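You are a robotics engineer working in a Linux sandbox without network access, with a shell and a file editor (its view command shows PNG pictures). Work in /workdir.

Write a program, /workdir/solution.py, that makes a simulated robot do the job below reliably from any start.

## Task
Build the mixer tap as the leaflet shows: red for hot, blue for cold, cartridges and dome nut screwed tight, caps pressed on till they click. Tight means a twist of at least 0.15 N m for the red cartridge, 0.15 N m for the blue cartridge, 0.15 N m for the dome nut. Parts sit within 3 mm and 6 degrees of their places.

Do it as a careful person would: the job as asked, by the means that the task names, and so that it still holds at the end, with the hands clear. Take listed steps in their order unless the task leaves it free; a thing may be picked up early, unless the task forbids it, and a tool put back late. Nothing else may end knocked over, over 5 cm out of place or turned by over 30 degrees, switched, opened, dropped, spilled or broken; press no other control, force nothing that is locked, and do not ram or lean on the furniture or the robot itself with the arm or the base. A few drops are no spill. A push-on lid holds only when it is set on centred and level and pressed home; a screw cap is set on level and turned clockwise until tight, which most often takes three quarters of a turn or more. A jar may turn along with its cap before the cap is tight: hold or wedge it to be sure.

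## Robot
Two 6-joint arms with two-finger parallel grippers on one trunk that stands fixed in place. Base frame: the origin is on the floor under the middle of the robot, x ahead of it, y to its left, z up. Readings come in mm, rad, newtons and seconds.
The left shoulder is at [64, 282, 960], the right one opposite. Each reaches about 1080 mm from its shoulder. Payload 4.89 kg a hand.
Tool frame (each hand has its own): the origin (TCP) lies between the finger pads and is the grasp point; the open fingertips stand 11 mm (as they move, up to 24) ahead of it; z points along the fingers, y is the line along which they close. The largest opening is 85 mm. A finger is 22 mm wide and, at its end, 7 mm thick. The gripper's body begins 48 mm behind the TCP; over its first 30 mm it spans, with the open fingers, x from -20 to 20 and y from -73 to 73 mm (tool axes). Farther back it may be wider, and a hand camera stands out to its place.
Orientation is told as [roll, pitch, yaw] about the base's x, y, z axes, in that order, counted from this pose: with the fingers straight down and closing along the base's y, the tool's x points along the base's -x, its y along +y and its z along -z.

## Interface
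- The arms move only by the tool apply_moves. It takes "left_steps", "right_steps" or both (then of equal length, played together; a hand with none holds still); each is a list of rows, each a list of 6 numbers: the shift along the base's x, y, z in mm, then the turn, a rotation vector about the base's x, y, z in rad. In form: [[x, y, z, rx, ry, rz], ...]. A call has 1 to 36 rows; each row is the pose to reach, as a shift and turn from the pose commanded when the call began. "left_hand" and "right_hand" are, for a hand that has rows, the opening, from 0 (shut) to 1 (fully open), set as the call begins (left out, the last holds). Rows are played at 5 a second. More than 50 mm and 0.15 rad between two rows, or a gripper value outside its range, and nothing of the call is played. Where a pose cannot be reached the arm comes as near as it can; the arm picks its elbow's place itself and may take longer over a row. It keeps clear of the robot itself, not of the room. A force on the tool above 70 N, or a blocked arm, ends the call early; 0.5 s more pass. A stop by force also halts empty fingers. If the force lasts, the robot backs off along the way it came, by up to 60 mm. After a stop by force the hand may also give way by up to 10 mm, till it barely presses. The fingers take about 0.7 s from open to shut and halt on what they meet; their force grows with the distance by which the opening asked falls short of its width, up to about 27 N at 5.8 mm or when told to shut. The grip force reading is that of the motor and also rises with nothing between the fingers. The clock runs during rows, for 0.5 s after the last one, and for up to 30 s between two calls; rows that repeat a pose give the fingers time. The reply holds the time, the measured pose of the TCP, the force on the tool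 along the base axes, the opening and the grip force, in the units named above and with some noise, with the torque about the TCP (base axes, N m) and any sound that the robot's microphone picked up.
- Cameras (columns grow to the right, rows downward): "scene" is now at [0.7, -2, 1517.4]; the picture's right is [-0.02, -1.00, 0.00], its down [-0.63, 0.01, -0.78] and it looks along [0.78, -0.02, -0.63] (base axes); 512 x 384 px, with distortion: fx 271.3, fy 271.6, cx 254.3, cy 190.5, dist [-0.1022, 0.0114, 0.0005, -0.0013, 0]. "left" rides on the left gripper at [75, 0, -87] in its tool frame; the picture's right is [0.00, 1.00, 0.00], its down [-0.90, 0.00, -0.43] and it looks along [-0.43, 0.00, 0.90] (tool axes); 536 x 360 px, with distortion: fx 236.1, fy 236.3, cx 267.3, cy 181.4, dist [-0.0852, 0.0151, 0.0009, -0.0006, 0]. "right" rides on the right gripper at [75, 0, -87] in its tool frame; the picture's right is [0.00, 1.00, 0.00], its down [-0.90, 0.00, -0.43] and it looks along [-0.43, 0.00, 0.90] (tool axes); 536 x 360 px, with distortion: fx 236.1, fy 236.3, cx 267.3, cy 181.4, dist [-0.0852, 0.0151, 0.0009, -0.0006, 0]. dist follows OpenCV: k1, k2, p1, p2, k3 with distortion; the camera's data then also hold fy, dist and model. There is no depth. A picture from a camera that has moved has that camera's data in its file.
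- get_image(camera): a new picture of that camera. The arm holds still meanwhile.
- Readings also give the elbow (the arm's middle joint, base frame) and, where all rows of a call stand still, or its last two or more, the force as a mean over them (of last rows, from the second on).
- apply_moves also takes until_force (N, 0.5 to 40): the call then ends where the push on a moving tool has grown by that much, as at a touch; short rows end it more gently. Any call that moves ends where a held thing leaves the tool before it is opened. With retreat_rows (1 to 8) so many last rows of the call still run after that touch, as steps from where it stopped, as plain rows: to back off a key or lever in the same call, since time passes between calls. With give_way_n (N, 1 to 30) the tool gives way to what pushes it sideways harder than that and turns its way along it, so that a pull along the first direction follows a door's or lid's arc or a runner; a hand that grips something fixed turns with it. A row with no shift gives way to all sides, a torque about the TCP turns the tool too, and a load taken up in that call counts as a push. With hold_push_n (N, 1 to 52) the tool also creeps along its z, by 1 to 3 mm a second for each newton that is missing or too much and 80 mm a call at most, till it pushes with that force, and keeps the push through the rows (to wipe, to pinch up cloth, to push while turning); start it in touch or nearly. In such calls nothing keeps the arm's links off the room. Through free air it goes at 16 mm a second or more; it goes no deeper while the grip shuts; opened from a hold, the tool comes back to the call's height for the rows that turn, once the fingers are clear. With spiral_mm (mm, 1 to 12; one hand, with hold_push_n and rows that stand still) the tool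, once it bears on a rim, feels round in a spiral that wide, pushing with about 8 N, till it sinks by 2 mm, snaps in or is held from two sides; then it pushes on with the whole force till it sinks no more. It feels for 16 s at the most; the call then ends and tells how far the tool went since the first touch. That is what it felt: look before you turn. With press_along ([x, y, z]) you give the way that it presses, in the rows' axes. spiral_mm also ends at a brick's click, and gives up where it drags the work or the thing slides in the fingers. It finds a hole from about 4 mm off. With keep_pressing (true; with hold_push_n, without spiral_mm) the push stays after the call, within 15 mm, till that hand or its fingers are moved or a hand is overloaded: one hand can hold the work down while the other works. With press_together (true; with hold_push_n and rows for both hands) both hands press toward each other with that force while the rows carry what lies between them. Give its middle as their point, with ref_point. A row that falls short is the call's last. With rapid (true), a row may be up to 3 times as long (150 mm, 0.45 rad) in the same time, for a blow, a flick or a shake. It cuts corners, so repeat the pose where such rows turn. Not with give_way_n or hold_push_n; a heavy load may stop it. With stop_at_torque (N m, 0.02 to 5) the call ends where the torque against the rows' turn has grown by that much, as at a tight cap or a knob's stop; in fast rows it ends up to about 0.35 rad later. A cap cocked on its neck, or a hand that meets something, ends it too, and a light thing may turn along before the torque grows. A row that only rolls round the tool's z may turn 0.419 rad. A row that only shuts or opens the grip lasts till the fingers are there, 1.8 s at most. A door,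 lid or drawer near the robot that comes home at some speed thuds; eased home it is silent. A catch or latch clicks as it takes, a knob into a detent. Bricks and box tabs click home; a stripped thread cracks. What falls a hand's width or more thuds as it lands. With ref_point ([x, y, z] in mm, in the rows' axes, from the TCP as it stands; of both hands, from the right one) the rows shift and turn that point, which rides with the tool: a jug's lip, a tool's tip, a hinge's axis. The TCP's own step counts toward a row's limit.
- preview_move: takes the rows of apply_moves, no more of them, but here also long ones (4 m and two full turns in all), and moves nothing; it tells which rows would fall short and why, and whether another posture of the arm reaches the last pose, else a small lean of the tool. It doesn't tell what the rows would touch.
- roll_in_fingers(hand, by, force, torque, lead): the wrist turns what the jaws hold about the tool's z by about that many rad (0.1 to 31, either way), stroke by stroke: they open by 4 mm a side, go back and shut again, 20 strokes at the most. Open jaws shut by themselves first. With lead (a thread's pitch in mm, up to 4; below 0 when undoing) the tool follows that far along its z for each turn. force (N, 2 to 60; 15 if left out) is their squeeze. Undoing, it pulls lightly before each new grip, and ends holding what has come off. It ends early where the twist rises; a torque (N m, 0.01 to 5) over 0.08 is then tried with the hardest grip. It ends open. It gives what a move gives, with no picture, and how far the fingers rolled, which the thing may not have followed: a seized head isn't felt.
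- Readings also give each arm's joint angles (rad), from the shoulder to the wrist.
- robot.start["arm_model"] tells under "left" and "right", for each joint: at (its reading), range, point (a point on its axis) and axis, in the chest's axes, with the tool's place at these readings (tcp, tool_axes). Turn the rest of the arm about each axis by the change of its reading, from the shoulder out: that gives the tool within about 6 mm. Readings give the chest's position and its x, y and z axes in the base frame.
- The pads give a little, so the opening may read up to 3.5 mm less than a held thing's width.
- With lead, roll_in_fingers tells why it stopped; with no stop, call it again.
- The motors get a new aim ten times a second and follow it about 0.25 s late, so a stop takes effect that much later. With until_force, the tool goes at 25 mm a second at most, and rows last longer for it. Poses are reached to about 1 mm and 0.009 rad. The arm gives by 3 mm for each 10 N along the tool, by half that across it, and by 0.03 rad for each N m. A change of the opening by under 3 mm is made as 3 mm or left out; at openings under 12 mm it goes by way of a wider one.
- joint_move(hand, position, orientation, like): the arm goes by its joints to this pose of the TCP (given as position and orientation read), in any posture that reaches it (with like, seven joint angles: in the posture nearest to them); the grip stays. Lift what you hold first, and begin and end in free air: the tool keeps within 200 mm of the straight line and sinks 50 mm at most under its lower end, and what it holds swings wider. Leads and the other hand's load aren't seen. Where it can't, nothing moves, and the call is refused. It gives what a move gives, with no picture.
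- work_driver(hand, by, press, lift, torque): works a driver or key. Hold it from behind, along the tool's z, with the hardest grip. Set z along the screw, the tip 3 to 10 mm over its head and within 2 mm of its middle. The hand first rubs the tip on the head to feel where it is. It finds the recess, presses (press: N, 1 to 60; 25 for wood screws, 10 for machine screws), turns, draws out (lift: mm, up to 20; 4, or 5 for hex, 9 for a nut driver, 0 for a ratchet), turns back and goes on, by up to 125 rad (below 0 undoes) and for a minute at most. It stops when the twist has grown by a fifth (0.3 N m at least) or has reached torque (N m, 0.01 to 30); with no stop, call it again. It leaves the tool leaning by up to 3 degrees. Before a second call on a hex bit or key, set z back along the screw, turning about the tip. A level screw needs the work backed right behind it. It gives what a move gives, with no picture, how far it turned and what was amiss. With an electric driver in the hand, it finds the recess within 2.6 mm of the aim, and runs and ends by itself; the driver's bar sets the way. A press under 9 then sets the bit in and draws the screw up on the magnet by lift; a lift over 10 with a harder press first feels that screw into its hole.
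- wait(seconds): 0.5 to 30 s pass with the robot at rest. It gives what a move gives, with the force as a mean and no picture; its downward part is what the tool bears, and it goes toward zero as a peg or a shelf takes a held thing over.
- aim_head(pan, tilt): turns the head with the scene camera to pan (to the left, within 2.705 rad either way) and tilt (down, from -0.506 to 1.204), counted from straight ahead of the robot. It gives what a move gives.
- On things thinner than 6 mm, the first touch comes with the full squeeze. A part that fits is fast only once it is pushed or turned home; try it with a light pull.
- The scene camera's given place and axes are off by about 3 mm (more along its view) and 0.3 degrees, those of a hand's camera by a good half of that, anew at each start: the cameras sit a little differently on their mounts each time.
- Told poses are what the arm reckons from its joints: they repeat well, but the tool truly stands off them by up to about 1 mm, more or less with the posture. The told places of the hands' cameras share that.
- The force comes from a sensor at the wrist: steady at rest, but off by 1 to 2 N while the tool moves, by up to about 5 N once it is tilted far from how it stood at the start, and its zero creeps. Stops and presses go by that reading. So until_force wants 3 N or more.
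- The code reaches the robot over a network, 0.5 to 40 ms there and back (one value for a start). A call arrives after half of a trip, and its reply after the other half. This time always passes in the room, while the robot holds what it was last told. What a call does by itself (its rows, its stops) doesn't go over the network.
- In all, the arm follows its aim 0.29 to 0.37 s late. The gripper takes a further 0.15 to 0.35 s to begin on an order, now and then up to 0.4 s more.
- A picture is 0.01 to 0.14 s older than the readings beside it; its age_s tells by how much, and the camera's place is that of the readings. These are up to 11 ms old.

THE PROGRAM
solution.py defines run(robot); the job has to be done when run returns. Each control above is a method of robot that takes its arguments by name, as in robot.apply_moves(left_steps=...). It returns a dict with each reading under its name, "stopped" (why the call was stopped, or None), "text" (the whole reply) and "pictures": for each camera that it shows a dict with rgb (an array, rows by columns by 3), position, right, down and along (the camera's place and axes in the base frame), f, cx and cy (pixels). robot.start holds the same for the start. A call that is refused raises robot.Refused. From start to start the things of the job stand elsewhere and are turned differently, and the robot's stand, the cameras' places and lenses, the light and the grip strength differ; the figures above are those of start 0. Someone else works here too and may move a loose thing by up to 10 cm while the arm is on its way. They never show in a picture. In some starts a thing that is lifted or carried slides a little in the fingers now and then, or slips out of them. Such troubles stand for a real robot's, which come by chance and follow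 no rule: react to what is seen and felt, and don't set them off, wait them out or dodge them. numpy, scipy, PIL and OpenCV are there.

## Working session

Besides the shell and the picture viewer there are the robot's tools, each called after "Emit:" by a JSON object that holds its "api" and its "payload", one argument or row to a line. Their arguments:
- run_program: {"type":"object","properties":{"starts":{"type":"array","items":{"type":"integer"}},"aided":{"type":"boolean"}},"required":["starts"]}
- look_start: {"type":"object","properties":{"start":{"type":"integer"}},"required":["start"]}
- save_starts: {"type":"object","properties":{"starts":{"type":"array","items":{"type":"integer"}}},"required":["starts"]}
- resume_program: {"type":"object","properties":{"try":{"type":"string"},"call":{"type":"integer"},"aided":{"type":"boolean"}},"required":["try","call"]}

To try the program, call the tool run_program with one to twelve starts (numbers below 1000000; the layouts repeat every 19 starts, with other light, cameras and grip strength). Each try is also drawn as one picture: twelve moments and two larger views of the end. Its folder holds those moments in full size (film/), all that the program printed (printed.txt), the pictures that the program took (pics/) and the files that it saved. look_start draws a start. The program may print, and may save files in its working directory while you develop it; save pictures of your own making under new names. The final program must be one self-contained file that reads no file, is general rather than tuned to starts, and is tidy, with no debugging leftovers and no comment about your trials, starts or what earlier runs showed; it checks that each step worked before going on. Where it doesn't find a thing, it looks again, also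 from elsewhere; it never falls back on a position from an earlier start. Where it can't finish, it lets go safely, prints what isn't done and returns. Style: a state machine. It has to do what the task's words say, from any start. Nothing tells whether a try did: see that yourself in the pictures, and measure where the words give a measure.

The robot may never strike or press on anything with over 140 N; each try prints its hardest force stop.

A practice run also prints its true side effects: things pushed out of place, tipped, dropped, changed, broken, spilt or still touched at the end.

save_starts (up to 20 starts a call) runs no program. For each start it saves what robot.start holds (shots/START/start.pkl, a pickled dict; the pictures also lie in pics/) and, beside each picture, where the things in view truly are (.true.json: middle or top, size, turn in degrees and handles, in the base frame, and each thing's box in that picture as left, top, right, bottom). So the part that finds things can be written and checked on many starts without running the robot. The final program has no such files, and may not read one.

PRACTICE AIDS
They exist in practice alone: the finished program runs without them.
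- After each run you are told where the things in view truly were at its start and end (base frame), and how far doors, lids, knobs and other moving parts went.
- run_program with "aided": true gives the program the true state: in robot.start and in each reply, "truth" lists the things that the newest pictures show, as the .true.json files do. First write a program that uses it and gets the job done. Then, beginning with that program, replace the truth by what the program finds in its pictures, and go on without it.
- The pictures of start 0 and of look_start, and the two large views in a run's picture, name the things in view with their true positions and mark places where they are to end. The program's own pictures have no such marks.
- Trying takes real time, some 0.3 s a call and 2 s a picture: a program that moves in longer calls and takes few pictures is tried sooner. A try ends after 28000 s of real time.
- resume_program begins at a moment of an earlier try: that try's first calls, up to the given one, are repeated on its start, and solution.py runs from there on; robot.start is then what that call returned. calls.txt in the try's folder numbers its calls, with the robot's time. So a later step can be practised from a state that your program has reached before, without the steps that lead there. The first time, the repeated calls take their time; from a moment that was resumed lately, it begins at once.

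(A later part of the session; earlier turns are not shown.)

```bash
cd /workdir; cat exp_head.py; cat tr8.py; cat rect.py; cat mos.py; cat geo.py; cat sum.py
```

```text
def run(robot):
    g=Rig(robot); T={}
    for c in ('scene','left','right'):
      for t in TR[c]:
        if not any(np.allclose(q,t['centre']) for q in T.get(t['name'],[])): T.setdefault(t['name'],[]).append(np.array(t['centre'],float))
    home={'left':[550,380,1080],'right':[550,-380,1080]}
    body=np.array([658.5,37.5,-.035])
    mount={'right':np.array([-1.16,.87,1.57-1.3,1.43,-1.6,-.66]),'left':np.array([-.66,-.1,.15-1.3,-5.37,.92,.58])}
    for h in mount: mount[h][1]+=.6
    def seen(v): return [(k,uv) for k,c in enumerate(('red','blue')) for uv in [dot_pixel(v,body_dots(body)[k],c)] if uv is not None]
    def find(h):
        nonlocal body
        R=ori(0.6); g.go(h,at_height(body_dots(body).mean(0),1020)-45*R[:,0],R,hold=2); v=View(g.pic(h),mount[h]); o=seen(v)
        s=least_squares(lambda x:np.concatenate([v.project(body_dots(x)[k])-uv for k,uv in o]),body); body=s.x; print('body',len(o),body.round(3),s.fun.round(2))
    def pick(h,p,ztip,w,yaw):
        R=ori(yaw); e=tip_length(w)
        g.go(h,at_height(p,1020),R,w=w+20); g.go(h,at_height(p,max(ztip+e+50,960))-60*R[:,0],R); g.pic(h)
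        g.go(h,at_height(p,ztip+e+50),R); g.pic(h)
        g.go(h,at_height(p,ztip+e),R,step=10,until_force=5); g.show(h,'down')
        g.grip(h,0); g.show(h,'grip'); off=R.T@(p-g.pose(h)[0]); print('off',off.round(1))
        g.go(h,at_height(p,ztip+e+25),R,step=8); g.go(h,at_height(p,1020),R); g.show(h,'lift'); g.pic(h)
        return off[0],e
    def place(h,u,xo,zhover,zend,yaw,f=4):
        find(h); R=ori(yaw); p=body_point(body,u,0,0)-xo*R[:,0]
        g.go(h,at_height(p,1020),R); g.go(h,at_height(p,zhover),R,step=10)
        for i in range(3):
            err=g.pose(h)[0][:2]-p[:2]
            if np.abs(err).max()<.45: break
            g.go(h,at_height(p,zhover),R,hold=0)
        print('err',(g.pose(h)[0][:2]-p[:2]).round(2)); g.pic(h)
        n=min(36,int((zhover-zend)/1.5)+1)
        g.call('apply_moves',**{h+'_steps':[[0,0,(zend-zhover)*(i+1)/n,0,0,0] for i in range(n)]},until_force=f); g.show(h,'insert'); print('err',(g.pose(h)[0][:2]-p[:2]).round(2))
    def leave(h,w):
        g.grip(h,w+14); g.show(h,'open'); g.go(h,at_height(g.pose(h)[0],1020),step=15); g.pic(h); tr()
    def tr(): print([(t['name'],t['centre'],t['yaw'],t['tilt'],t['foot_top_z']) for t in robot.get_image(camera='scene').get('truth',[]) if t['centre'][2]>897.5])
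    def push(h,f,**kw):
        g.call('apply_moves',**{h+'_steps':[[0]*6]*4},hold_push_n=f,**kw); g.show(h,'push%d'%f)
TR= {'scene': [{'name': 'mixer body', 'centre': [657.0, 3.0, 912.0]}, {'name': 'rubber seal', 'centre': [619.0, -169.0, 868.0]}, {'name': 'chrome cover', 'centre': [632.0, 351.0, 878.0]}, {'name': 'tap handle', 'centre': [722.0, 353.0, 875.0]}, {'name': 'glide ring', 'centre': [679.0, -175.0, 874.0]}, {'name': 'rubber seal', 'centre': [618.0, -224.0, 868.0]}, {'name': 'chrome cover', 'centre': [635.0, 191.0, 878.0]}, {'name': 'tap handle', 'centre': [725.0, 193.0, 875.0]}, {'name': 'glide ring', 'centre': [678.0, -245.0, 874.0]}, {'name': 'swivel spout', 'centre': [738.0, -274.0, 899.0]}, {'name': 'red cartridge', 'centre': [723.0, 273.0, 897.0]}, {'name': 'red handle cap', 'centre': [617.0, -339.0, 870.0]}, {'name': 'blue cartridge', 'centre': [633.0, 271.0, 897.0]}, {'name': 'blue handle cap', 'centre': [618.0, -284.0, 870.0]}, {'name': 'dome nut', 'centre': [678.0, -315.0, 875.0]}, {'name': 'green tray', 'centre': [678.0, 272.0, 866.0]}], 'left': [{'name': 'mixer body', 'centre': [657.0, 3.0, 912.0]}, {'name': 'rubber seal', 'centre': [619.0, -169.0, 868.0]}, {'name': 'chrome cover', 'centre': [632.0, 351.0, 878.0]}, {'name': 'tap handle', 'centre': [722.0, 353.0, 875.0]}, {'name': 'glide ring', 'centre': [679.0, -175.0, 874.0]}, {'name': 'rubber seal', 'centre': [618.0, -224.0, 868.0]}, {'name': 'chrome cover', 'centre': [635.0, 191.0, 878.0]}, {'name': 'tap handle', 'centre': [725.0, 193.0, 875.0]}, {'name': 'glide ring', 'centre': [678.0, -245.0, 874.0]}, {'name': 'swivel spout', 'centre': [738.0, -274.0, 899.0]}, {'name': 'red cartridge', 'centre': [723.0, 273.0, 897.0]}, {'name': 'red handle cap', 'centre': [617.0, -339.0, 870.0]}, {'name': 'blue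 cartridge', 'centre': [633.0, 271.0, 897.0]}, {'name': 'blue handle cap', 'centre': [618.0, -284.0, 870.0]}, {'name': 'dome nut', 'centre': [678.0, -315.0, 875.0]}, {'name': 'green tray', 'centre': [678.0, 272.0, 866.0]}], 'right': [{'name': 'mixer body', 'centre': [657.0, 3.0, 912.0]}, {'name': 'rubber seal', 'centre': [619.0, -169.0, 868.0]}, {'name': 'chrome cover', 'centre': [632.0, 351.0, 878.0]}, {'name': 'tap handle', 'centre': [722.0, 353.0, 875.0]}, {'name': 'glide ring', 'centre': [679.0, -175.0, 874.0]}, {'name': 'rubber seal', 'centre': [618.0, -224.0, 868.0]}, {'name': 'chrome cover', 'centre': [635.0, 191.0, 878.0]}, {'name': 'tap handle', 'centre': [725.0, 193.0, 875.0]}, {'name': 'glide ring', 'centre': [678.0, -245.0, 874.0]}, {'name': 'swivel spout', 'centre': [738.0, -274.0, 899.0]}, {'name': 'red cartridge', 'centre': [723.0, 273.0, 897.0]}, {'name': 'red handle cap', 'centre': [617.0, -339.0, 870.0]}, {'name': 'blue cartridge', 'centre': [633.0, 271.0, 897.0]}, {'name': 'blue handle cap', 'centre': [618.0, -284.0, 870.0]}, {'name': 'dome nut', 'centre': [678.0, -315.0, 875.0]}, {'name': 'green tray', 'centre': [678.0, 272.0, 866.0]}]}
from geo import *
from PIL import Image
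def load(p):
    c=json.load(open(p+'.json')); c['rgb']=np.array(Image.open(p+'.png').convert('RGB')); return c
def side(c,ctr,w,z0,z1,s=8,u=None,gain=1.4):
    ctr=np.array(ctr,float); d=ctr[:2]-np.array(c['position'][:2]); d/=np.linalg.norm(d)
    if u is None: u=np.array([d[1],-d[0]])
    a=np.arange(-w*s,w*s)/s; z=z1-np.arange((z1-z0)*s)/s
    A,Z=np.meshgrid(a,z); P=np.stack([ctr[0]+A*u[0],ctr[1]+A*u[1],Z],-1)
    uv=proj(c,P).astype(np.float32); im=cv2.remap(c['rgb'],uv[...,0],uv[...,1],cv2.INTER_CUBIC)
    im=np.clip(255*(im/255.)**(1/gain),0,255).astype(np.uint8).copy()
    for zz in range(int(np.ceil(z0/5)*5),z1,5):
        r=int((z1-zz)*s)
        for aa in range(-w//5*5,w,5): cv2.circle(im,(int((aa+w)*s),r),1,(255,0,255) if aa else (0,255,255),-1)
        if zz%10==0: cv2.putText(im,str(zz),(0,r+4),0,0.4,(255,255,0),1)
    return im
def top(c,ctr,w,z,s=8,gain=1.4,grid=True,h=None):
    h=h or w
    a=np.arange(-w*s,w*s)/s; b=np.arange(-h*s,h*s)/s; A,B=np.meshgrid(a,b); P=np.stack([ctr[0]-B,ctr[1]-A,A*0+z],-1)
    uv=proj(c,P).astype(np.float32); im=cv2.remap(c['rgb'],uv[...,0],uv[...,1],cv2.INTER_CUBIC)
    im=np.clip(255*(im/255.)**(1/gain),0,255).astype(np.uint8).copy()
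    if grid:
      for bb in range(-h//5*5,h,5):
        for aa in range(-w//5*5,w,5): cv2.circle(im,(int((aa+w)*s),int((bb+h)*s)),1,(255,0,255) if aa and bb else (0,255,255),-1)
    return im
def hcat(ims):
    H=max(i.shape[0] for i in ims); return np.hstack([np.pad(i,((0,H-i.shape[0]),(0,4),(0,0))) for i in ims])
def vcat(ims):
    W=max(i.shape[1] for i in ims); return np.vstack([np.pad(i,((0,4),(0,W-i.shape[1]),(0,0))) for i in ims])
def save(im,p='/tmp/a.png'): Image.fromarray(im).save(p)
import sys
from PIL import Image, ImageDraw
def mos(files,out,cols=2,scale=1.0,rot=True,crop=None):
    ims=[]
    for f in files:
        im=Image.open(f).convert('RGB')
        if crop: im=im.crop(crop)
        if rot and 'scene' not in f: im=im.rotate(180)
        im=im.resize((int(im.width*scale),int(im.height*scale)),Image.LANCZOS)
        ImageDraw.Draw(im).text((3,3),f.split('/')[-1],fill=(255,255,0))
        ims.append(im)
    w=max(i.width for i in ims);h=max(i.height for i in ims)
    W=Image.new('RGB',(w*cols,h*((len(ims)+cols-1)//cols)))
    for k,i in enumerate(ims): W.paste(i,((k%cols)*w,(k//cols)*h))
    W.save(out)
if __name__=='__main__':
    mos(sys.argv[4:],sys.argv[1],int(sys.argv[2]),float(sys.argv[3]))
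import numpy as np, cv2, json, pickle
def cam_from_json(p):
    return json.load(open(p))
def K(c): return np.array([[c['f'],0,c['cx']],[0,c.get('fy',c['f']),c['cy']],[0,0,1.]])
def Rc(c): return np.array([c['right'],c['down'],c['along']],float)
def proj(c,P):
    P=np.asarray(P,float); q=(P-np.array(c['position']))@Rc(c).T
    x=q[...,0]/q[...,2]; y=q[...,1]/q[...,2]; k1,k2,p1,p2,k3=c['dist']; r2=x*x+y*y
    g=1+k1*r2+k2*r2*r2+k3*r2**3
    xd=x*g+2*p1*x*y+p2*(r2+2*x*x); yd=y*g+p1*(r2+2*y*y)+2*p2*x*y
    return np.stack([c['f']*xd+c['cx'],c['fy']*yd+c['cy']],-1)
def ray(c,uv):
    uv=np.asarray(uv,float).reshape(-1,1,2)
    n=cv2.undistortPointsIter(uv,K(c),np.array(c['dist'],float),None,None,(3,50,1e-8)).reshape(-1,2)
    d=np.c_[n,np.ones(len(n))]@Rc(c)
    return d
def onz(c,uv,z):
    d=ray(c,uv); p=np.array(c['position']); return p+d*((z-p[2])/d[:,2])[:,None]
import json,pickle
for s in range(19):
    d={}
    print('---',s)
    seen=[]
    for c in ['scene','left','right']:
        for t in json.load(open(f'shots/{s}/pics/000_{c}.true.json'))['things']:
            k=(t['name'],tuple(t['centre']))
            if k in seen: continue
            seen.append(k)
            if s<4 or t['name'] in('mixer body','swivel spout','red cartridge','blue cartridge','red handle cap'):
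                print(t['name'],t['centre'],t.get('size'),t.get('yaw'),t.get('foot_top_z'))
    st=pickle.load(open(f'shots/{s}/start.pkl','rb'))
    print(len(seen), st['left_position'],st['right_position'],st['chest position'])
print(st.keys())
print({k:v for k,v in st.items() if k!='pictures'})
print(st['pictures']['left'].keys())
```

```bash
cd /workdir; python mos.py /tmp/a.png 3 1.25 shots/{0,3,13,5,8,14}/pics/000_scene.png; python mos.py /tmp/b.png 2 1.3 shots/{0,3,13}/pics/000_{left,right}.png; python sum.py | grep -E "^---|mixer|spout|red cart" | paste - - - - | cut -c1-260
```

```text
--- 0	mixer body [787.0, -81.0, 912.0] [210.0, 150.0, 105.0] -3.0 [860.0, 965.0]	swivel spout [843.0, -339.0, 899.0] [35.0, 167.0, 70.0] 180.0 [863.0, 934.0]	red cartridge [835.0, 190.0, 897.0] [26.0, 30.0, 65.0] 180.0 [864.0, 929.0]
--- 1	mixer body [756.0, -18.0, 912.0] [210.0, 150.0, 105.0] -95.0 [860.0, 965.0]	swivel spout [795.0, -299.0, 899.0] [35.0, 167.0, 70.0] 180.0 [863.0, 934.0]	red cartridge [785.0, 240.0, 897.0] [26.0, 30.0, 65.0] 180.0 [864.0, 929.0]
--- 2	mixer body [676.0, -74.0, 912.0] [210.0, 150.0, 105.0] -175.0 [860.0, 965.0]	swivel spout [733.0, -343.0, 899.0] [35.0, 167.0, 70.0] 179.0 [863.0, 934.0]	red cartridge [727.0, 202.0, 897.0] [26.0, 30.0, 65.0] -180.0 [864.0, 929.0]
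--- 3	mixer body [756.0, 78.0, 912.0] [210.0, 150.0, 105.0] -88.0 [860.0, 965.0]	swivel spout [789.0, -207.0, 899.0] [35.0, 167.0, 70.0] 178.0 [863.0, 934.0]	red cartridge [780.0, 334.0, 897.0] [26.0, 30.0, 65.0] -179.0 [864.0, 929.0]
--- 4	mixer body [751.0, -113.0, 912.0] [210.0, 150.0, 105.0] -92.0 [860.0, 965.0]	swivel spout [787.0, -416.0, 899.0] [35.0, 167.0, 70.0] 178.0 [863.0, 934.0]	red cartridge [785.0, 140.0, 897.0] [26.0, 30.0, 65.0] 180.0 [864.0, 929.0]
--- 5	mixer body [722.0, -67.0, 912.0] [210.0, 150.0, 105.0] -88.0 [860.0, 965.0]	swivel spout [788.0, -360.0, 899.0] [35.0, 167.0, 70.0] -179.0 [863.0, 934.0]	red cartridge [785.0, 190.0, 897.0] [26.0, 30.0, 65.0] 180.0 [864.0, 929.0]
--- 6	mixer body [752.0, -9.0, 912.0] [210.0, 150.0, 105.0] -89.0 [860.0, 965.0]	swivel spout [795.0, -300.0, 899.0] [35.0, 167.0, 70.0] 180.0 [863.0, 934.0]	red cartridge [774.0, 242.0, 897.0] [26.0, 30.0, 65.0] 179.0 [864.0, 929.0]
--- 7	mixer body [656.0, -205.0, 912.0] [210.0, 150.0, 105.0] 2.0 [860.0, 965.0]	swivel spout [745.0, -449.0, 899.0] [35.0, 167.0, 70.0] 180.0 [863.0, 934.0]	red cartridge [735.0, 90.0, 897.0] [26.0, 30.0, 65.0] 180.0 [864.0, 929.0]
--- 8	mixer body [657.0, 3.0, 912.0] [210.0, 150.0, 105.0] -2.0 [860.0, 965.0]	swivel spout [738.0, -274.0, 899.0] [35.0, 167.0, 70.0] 179.0 [863.0, 934.0]	red cartridge [723.0, 273.0, 897.0] [26.0, 30.0, 65.0] -179.0 [864.0, 929.0]
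--- 9	mixer body [707.0, 18.0, 912.0] [210.0, 150.0, 105.0] -88.0 [860.0, 965.0]	swivel spout [743.0, -253.0, 899.0] [35.0, 167.0, 70.0] 179.0 [863.0, 934.0]	red cartridge [723.0, 285.0, 897.0] [26.0, 30.0, 65.0] 179.0 [864.0, 929.0]
--- 10	mixer body [743.0, -14.0, 912.0] [210.0, 150.0, 105.0] -88.0 [860.0, 965.0]	swivel spout [795.0, -299.0, 899.0] [35.0, 167.0, 70.0] 180.0 [863.0, 934.0]	red cartridge [785.0, 240.0, 897.0] [26.0, 30.0, 65.0] 180.0 [864.0, 929.0]
--- 11	mixer body [666.0, -15.0, 912.0] [210.0, 150.0, 105.0] -84.0 [860.0, 965.0]	swivel spout [732.0, -333.0, 899.0] [35.0, 167.0, 70.0] 180.0 [863.0, 934.0]	red cartridge [735.0, 240.0, 897.0] [26.0, 30.0, 65.0] 180.0 [864.0, 929.0]
--- 12	mixer body [720.0, -66.0, 912.0] [210.0, 150.0, 105.0] -93.0 [860.0, 965.0]	swivel spout [795.0, -349.0, 899.0] [35.0, 167.0, 70.0] 180.0 [863.0, 934.0]	red cartridge [785.0, 190.0, 897.0] [26.0, 30.0, 65.0] 180.0 [864.0, 929.0]
--- 13	mixer body [812.0, -28.0, 912.0] [210.0, 150.0, 105.0] -93.0 [860.0, 965.0]	swivel spout [845.0, -299.0, 899.0] [35.0, 167.0, 70.0] 180.0 [863.0, 934.0]	red cartridge [822.0, 226.0, 897.0] [26.0, 30.0, 65.0] 180.0 [864.0, 929.0]
--- 14	mixer body [798.0, 35.0, 912.0] [210.0, 150.0, 105.0] -92.0 [860.0, 965.0]	swivel spout [844.0, -242.0, 899.0] [35.0, 167.0, 70.0] 180.0 [863.0, 934.0]	red cartridge [835.0, 290.0, 897.0] [26.0, 30.0, 65.0] 180.0 [864.0, 929.0]
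--- 15	mixer body [734.0, -41.0, 912.0] [210.0, 150.0, 105.0] 175.0 [860.0, 965.0]	swivel spout [791.0, -326.0, 899.0] [35.0, 167.0, 70.0] 179.0 [863.0, 934.0]	red cartridge [772.0, 232.0, 897.0] [26.0, 30.0, 65.0] -180.0 [864.0, 929.0]
--- 16	mixer body [784.0, -61.0, 912.0] [210.0, 150.0, 105.0] -93.0 [860.0, 965.0]	swivel spout [842.0, -382.0, 899.0] [35.0, 167.0, 70.0] 179.0 [863.0, 934.0]	red cartridge [830.0, 192.0, 897.0] [26.0, 30.0, 65.0] 177.0 [864.0, 929.0]
--- 17	mixer body [751.0, -122.0, 912.0] [210.0, 150.0, 105.0] -96.0 [860.0, 965.0]	swivel spout [795.0, -399.0, 899.0] [35.0, 167.0, 70.0] 180.0 [863.0, 934.0]	red cartridge [779.0, 148.0, 897.0] [26.0, 30.0, 65.0] -179.0 [864.0, 929.0]
--- 18	mixer body [812.0, -16.0, 912.0] [210.0, 150.0, 105.0] -93.0 [860.0, 965.0]	swivel spout [837.0, -299.0, 899.0] [35.0, 167.0, 70.0] 179.0 [863.0, 934.0]	red cartridge [835.0, 240.0, 897.0] [26.0, 30.0, 65.0] 180.0 [864.0, 929.0]
```

View /tmp/a.png

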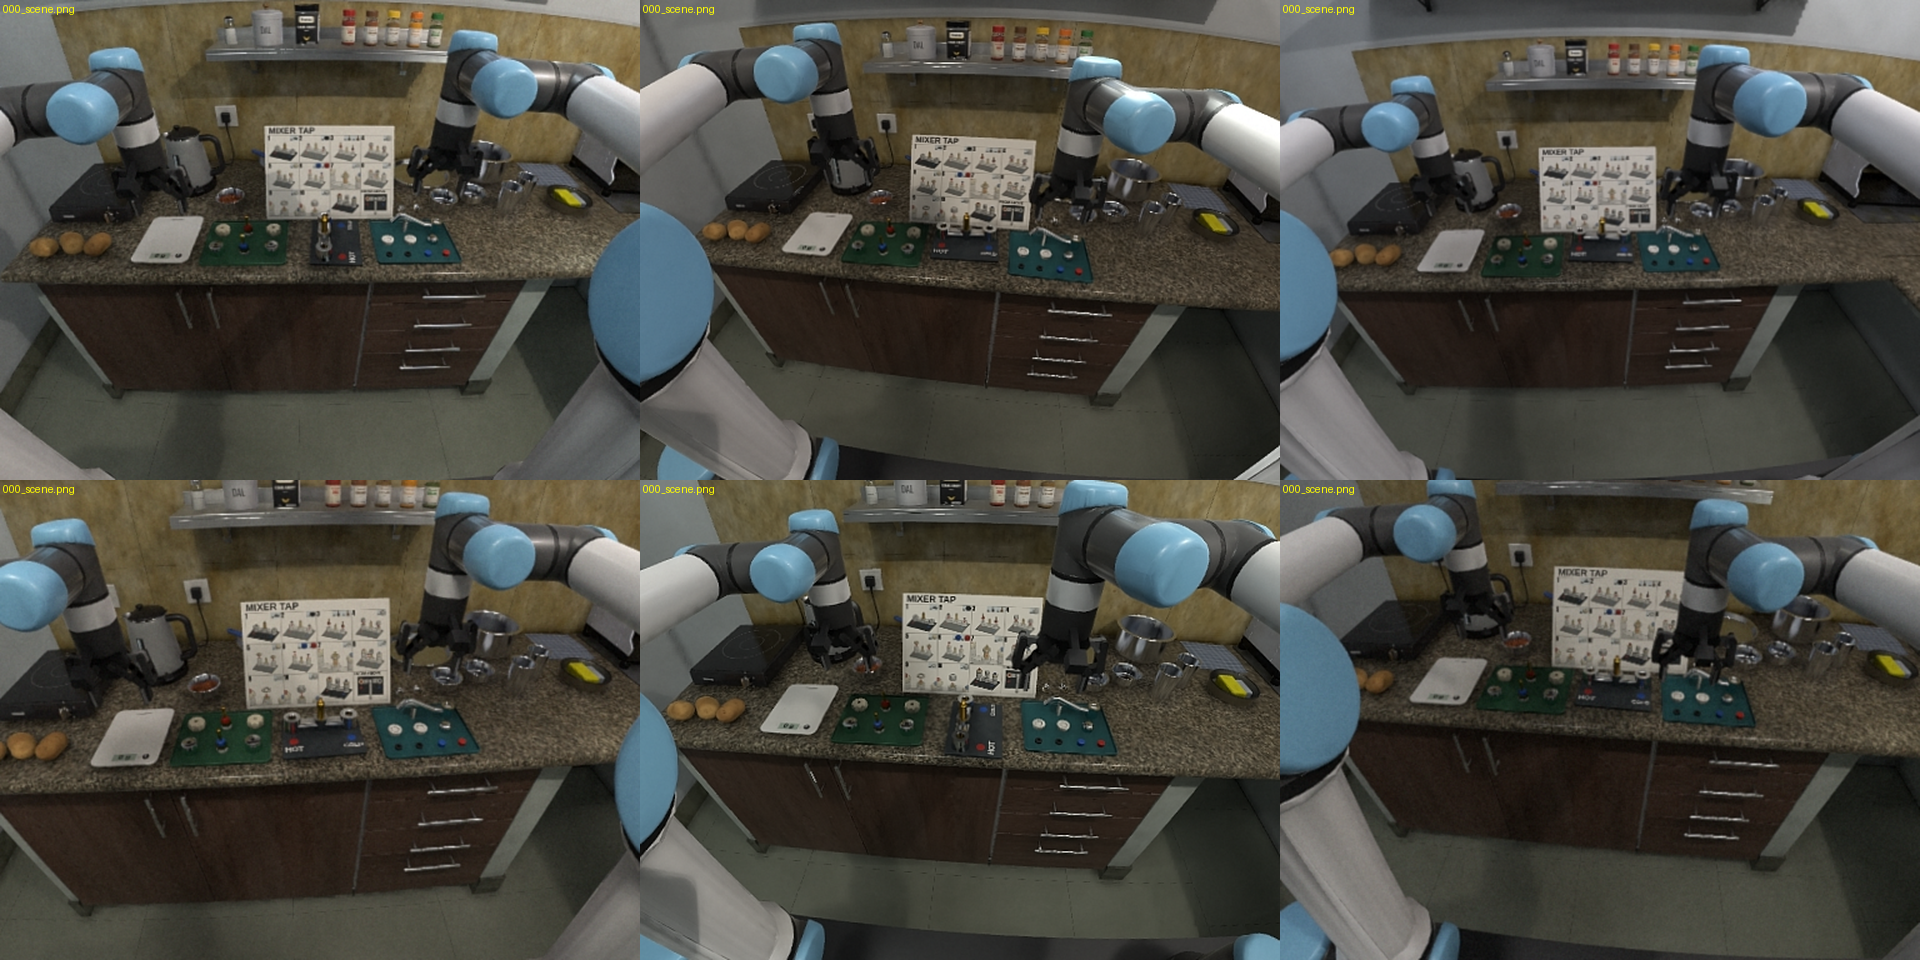

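View /tmp/b.png

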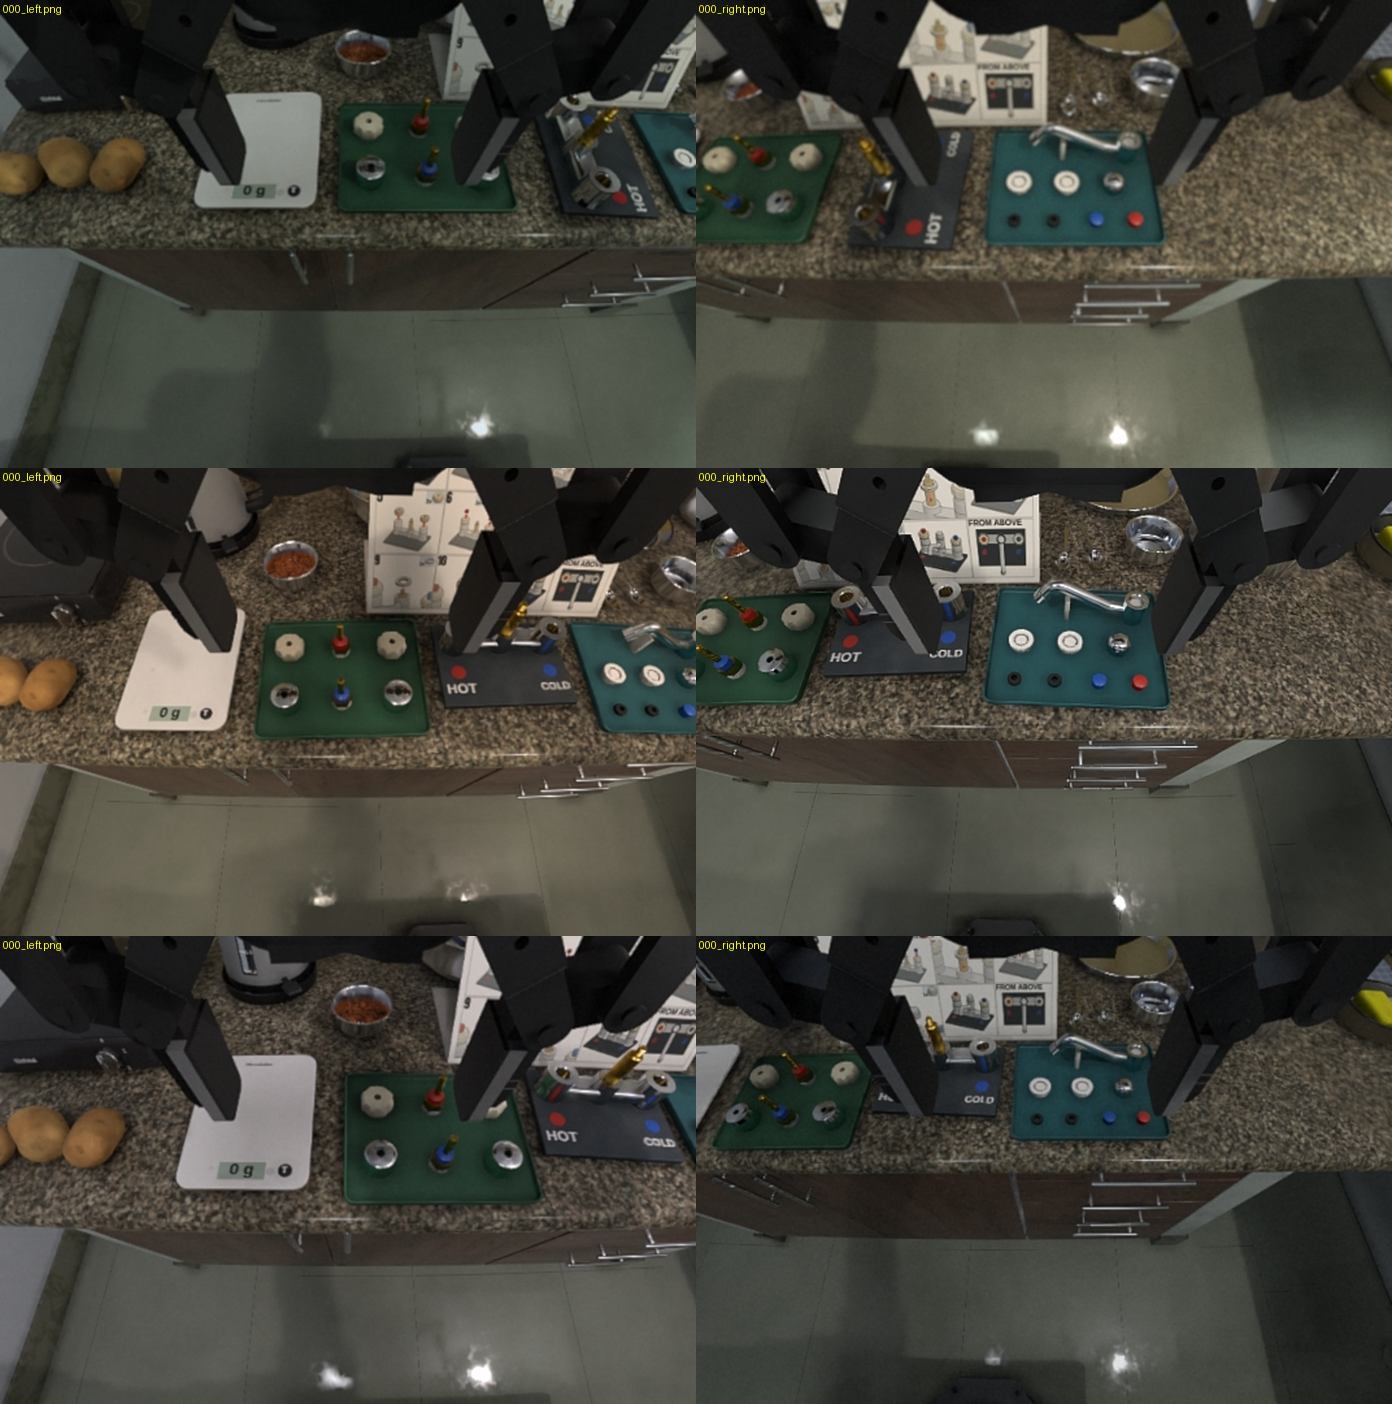

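```bash
cd /workdir; ls runs/006_start8/pics/*.png | tr '\n' ' '; echo; ls runs/009_start8/pics/*.png| xargs -n1 basename | tr '\n' ' '; echo; ls runs/010_start8/pics/*.png | xargs -n1 basename| tr '\n' ' '; python mos.py /tmp/a.png 4 0.93 $(ls runs/006_start8/pics/*_{left,right}.png | sort | tail -n +3 | head -20); python mos.py /tmp/b.png 4 0.93 $(ls runs/009_start8/pics/*_{left,right}.png | sort | tail -n +3 | head -24); cat runs/010_start8/pics/$(ls runs/010_start8/pics | grep json | head -3 | tail -1)
```

```text
runs/006_start8/pics/000_left.png runs/006_start8/pics/000_right.png runs/006_start8/pics/000_scene.png runs/006_start8/pics/004_right.png runs/006_start8/pics/006_right.png runs/006_start8/pics/009_right.png runs/006_start8/pics/011_right.png runs/006_start8/pics/015_left.png runs/006_start8/pics/018_left.png runs/006_start8/pics/020_left.png runs/006_start8/pics/023_left.png runs/006_start8/pics/028_right.png runs/006_start8/pics/030_right.png runs/006_start8/pics/036_right.png runs/006_start8/pics/039_right.png runs/006_start8/pics/042_right.png runs/006_start8/pics/047_right.png runs/006_start8/pics/050_right.png runs/006_start8/pics/053_right.png runs/006_start8/pics/056_right.png runs/006_start8/pics/062_right.png runs/006_start8/pics/064_right.png runs/006_start8/pics/068_right.png runs/006_start8/pics/073_right.png runs/006_start8/pics/076_right.png runs/006_start8/pics/081_left.png runs/006_start8/pics/083_left.png runs/006_start8/pics/089_left.png runs/006_start8/pics/092_left.png runs/006_start8/pics/095_left.png runs/006_start8/pics/098_left.png 
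125_scene.png 168_left.png 169_scene.png 172_left.png 174_left.png 180_left.png 182_left.png 185_left.png 190_left.png 191_scene.png 194_left.png 196_left.png 201_left.png 204_left.png 210_left.png 216_left.png 217_scene.png 221_right.png 223_right.png 228_right.png 231_right.png 234_right.png 236_right.png 237_scene.png 244_right.png 245_scene.png 
249_scene.png 252_right.png 254_right.png 259_right.png 261_right.png 268_right.png 272_right.png 273_scene.png 276_right.png 278_right.png 283_right.png 285_right.png 289_right.png 294_right.png 295_scene.png 298_right.png 300_right.png 305_right.png 307_right.png 310_right.png 315_right.png 316_scene.png 319_right.png 321_right.png 326_right.png 328_right.png 331_right.png 333_right.png 334_scene.png 336_scene.png 338_scene.png 340_scene.png 342_scene.png 344_scene.png 346_scene.png 348_scene.png 350_scene.png 353_right.png 354_scene.png 356_right.png {"position": [650.8, -244.0, 1031.2], "right": [-0.9306, 0.3662, -0.0019], "down": [0.3299, 0.8405, 0.4296], "along": [0.159, 0.3991, -0.903], "f": 236.1, "cx": 267.3, "cy": 181.4, "fy": 236.3, "dist": [-0.0852, 0.0151, 0.0009, -0.0006, 0], "model": "radial", "age_s": 0.101}
```

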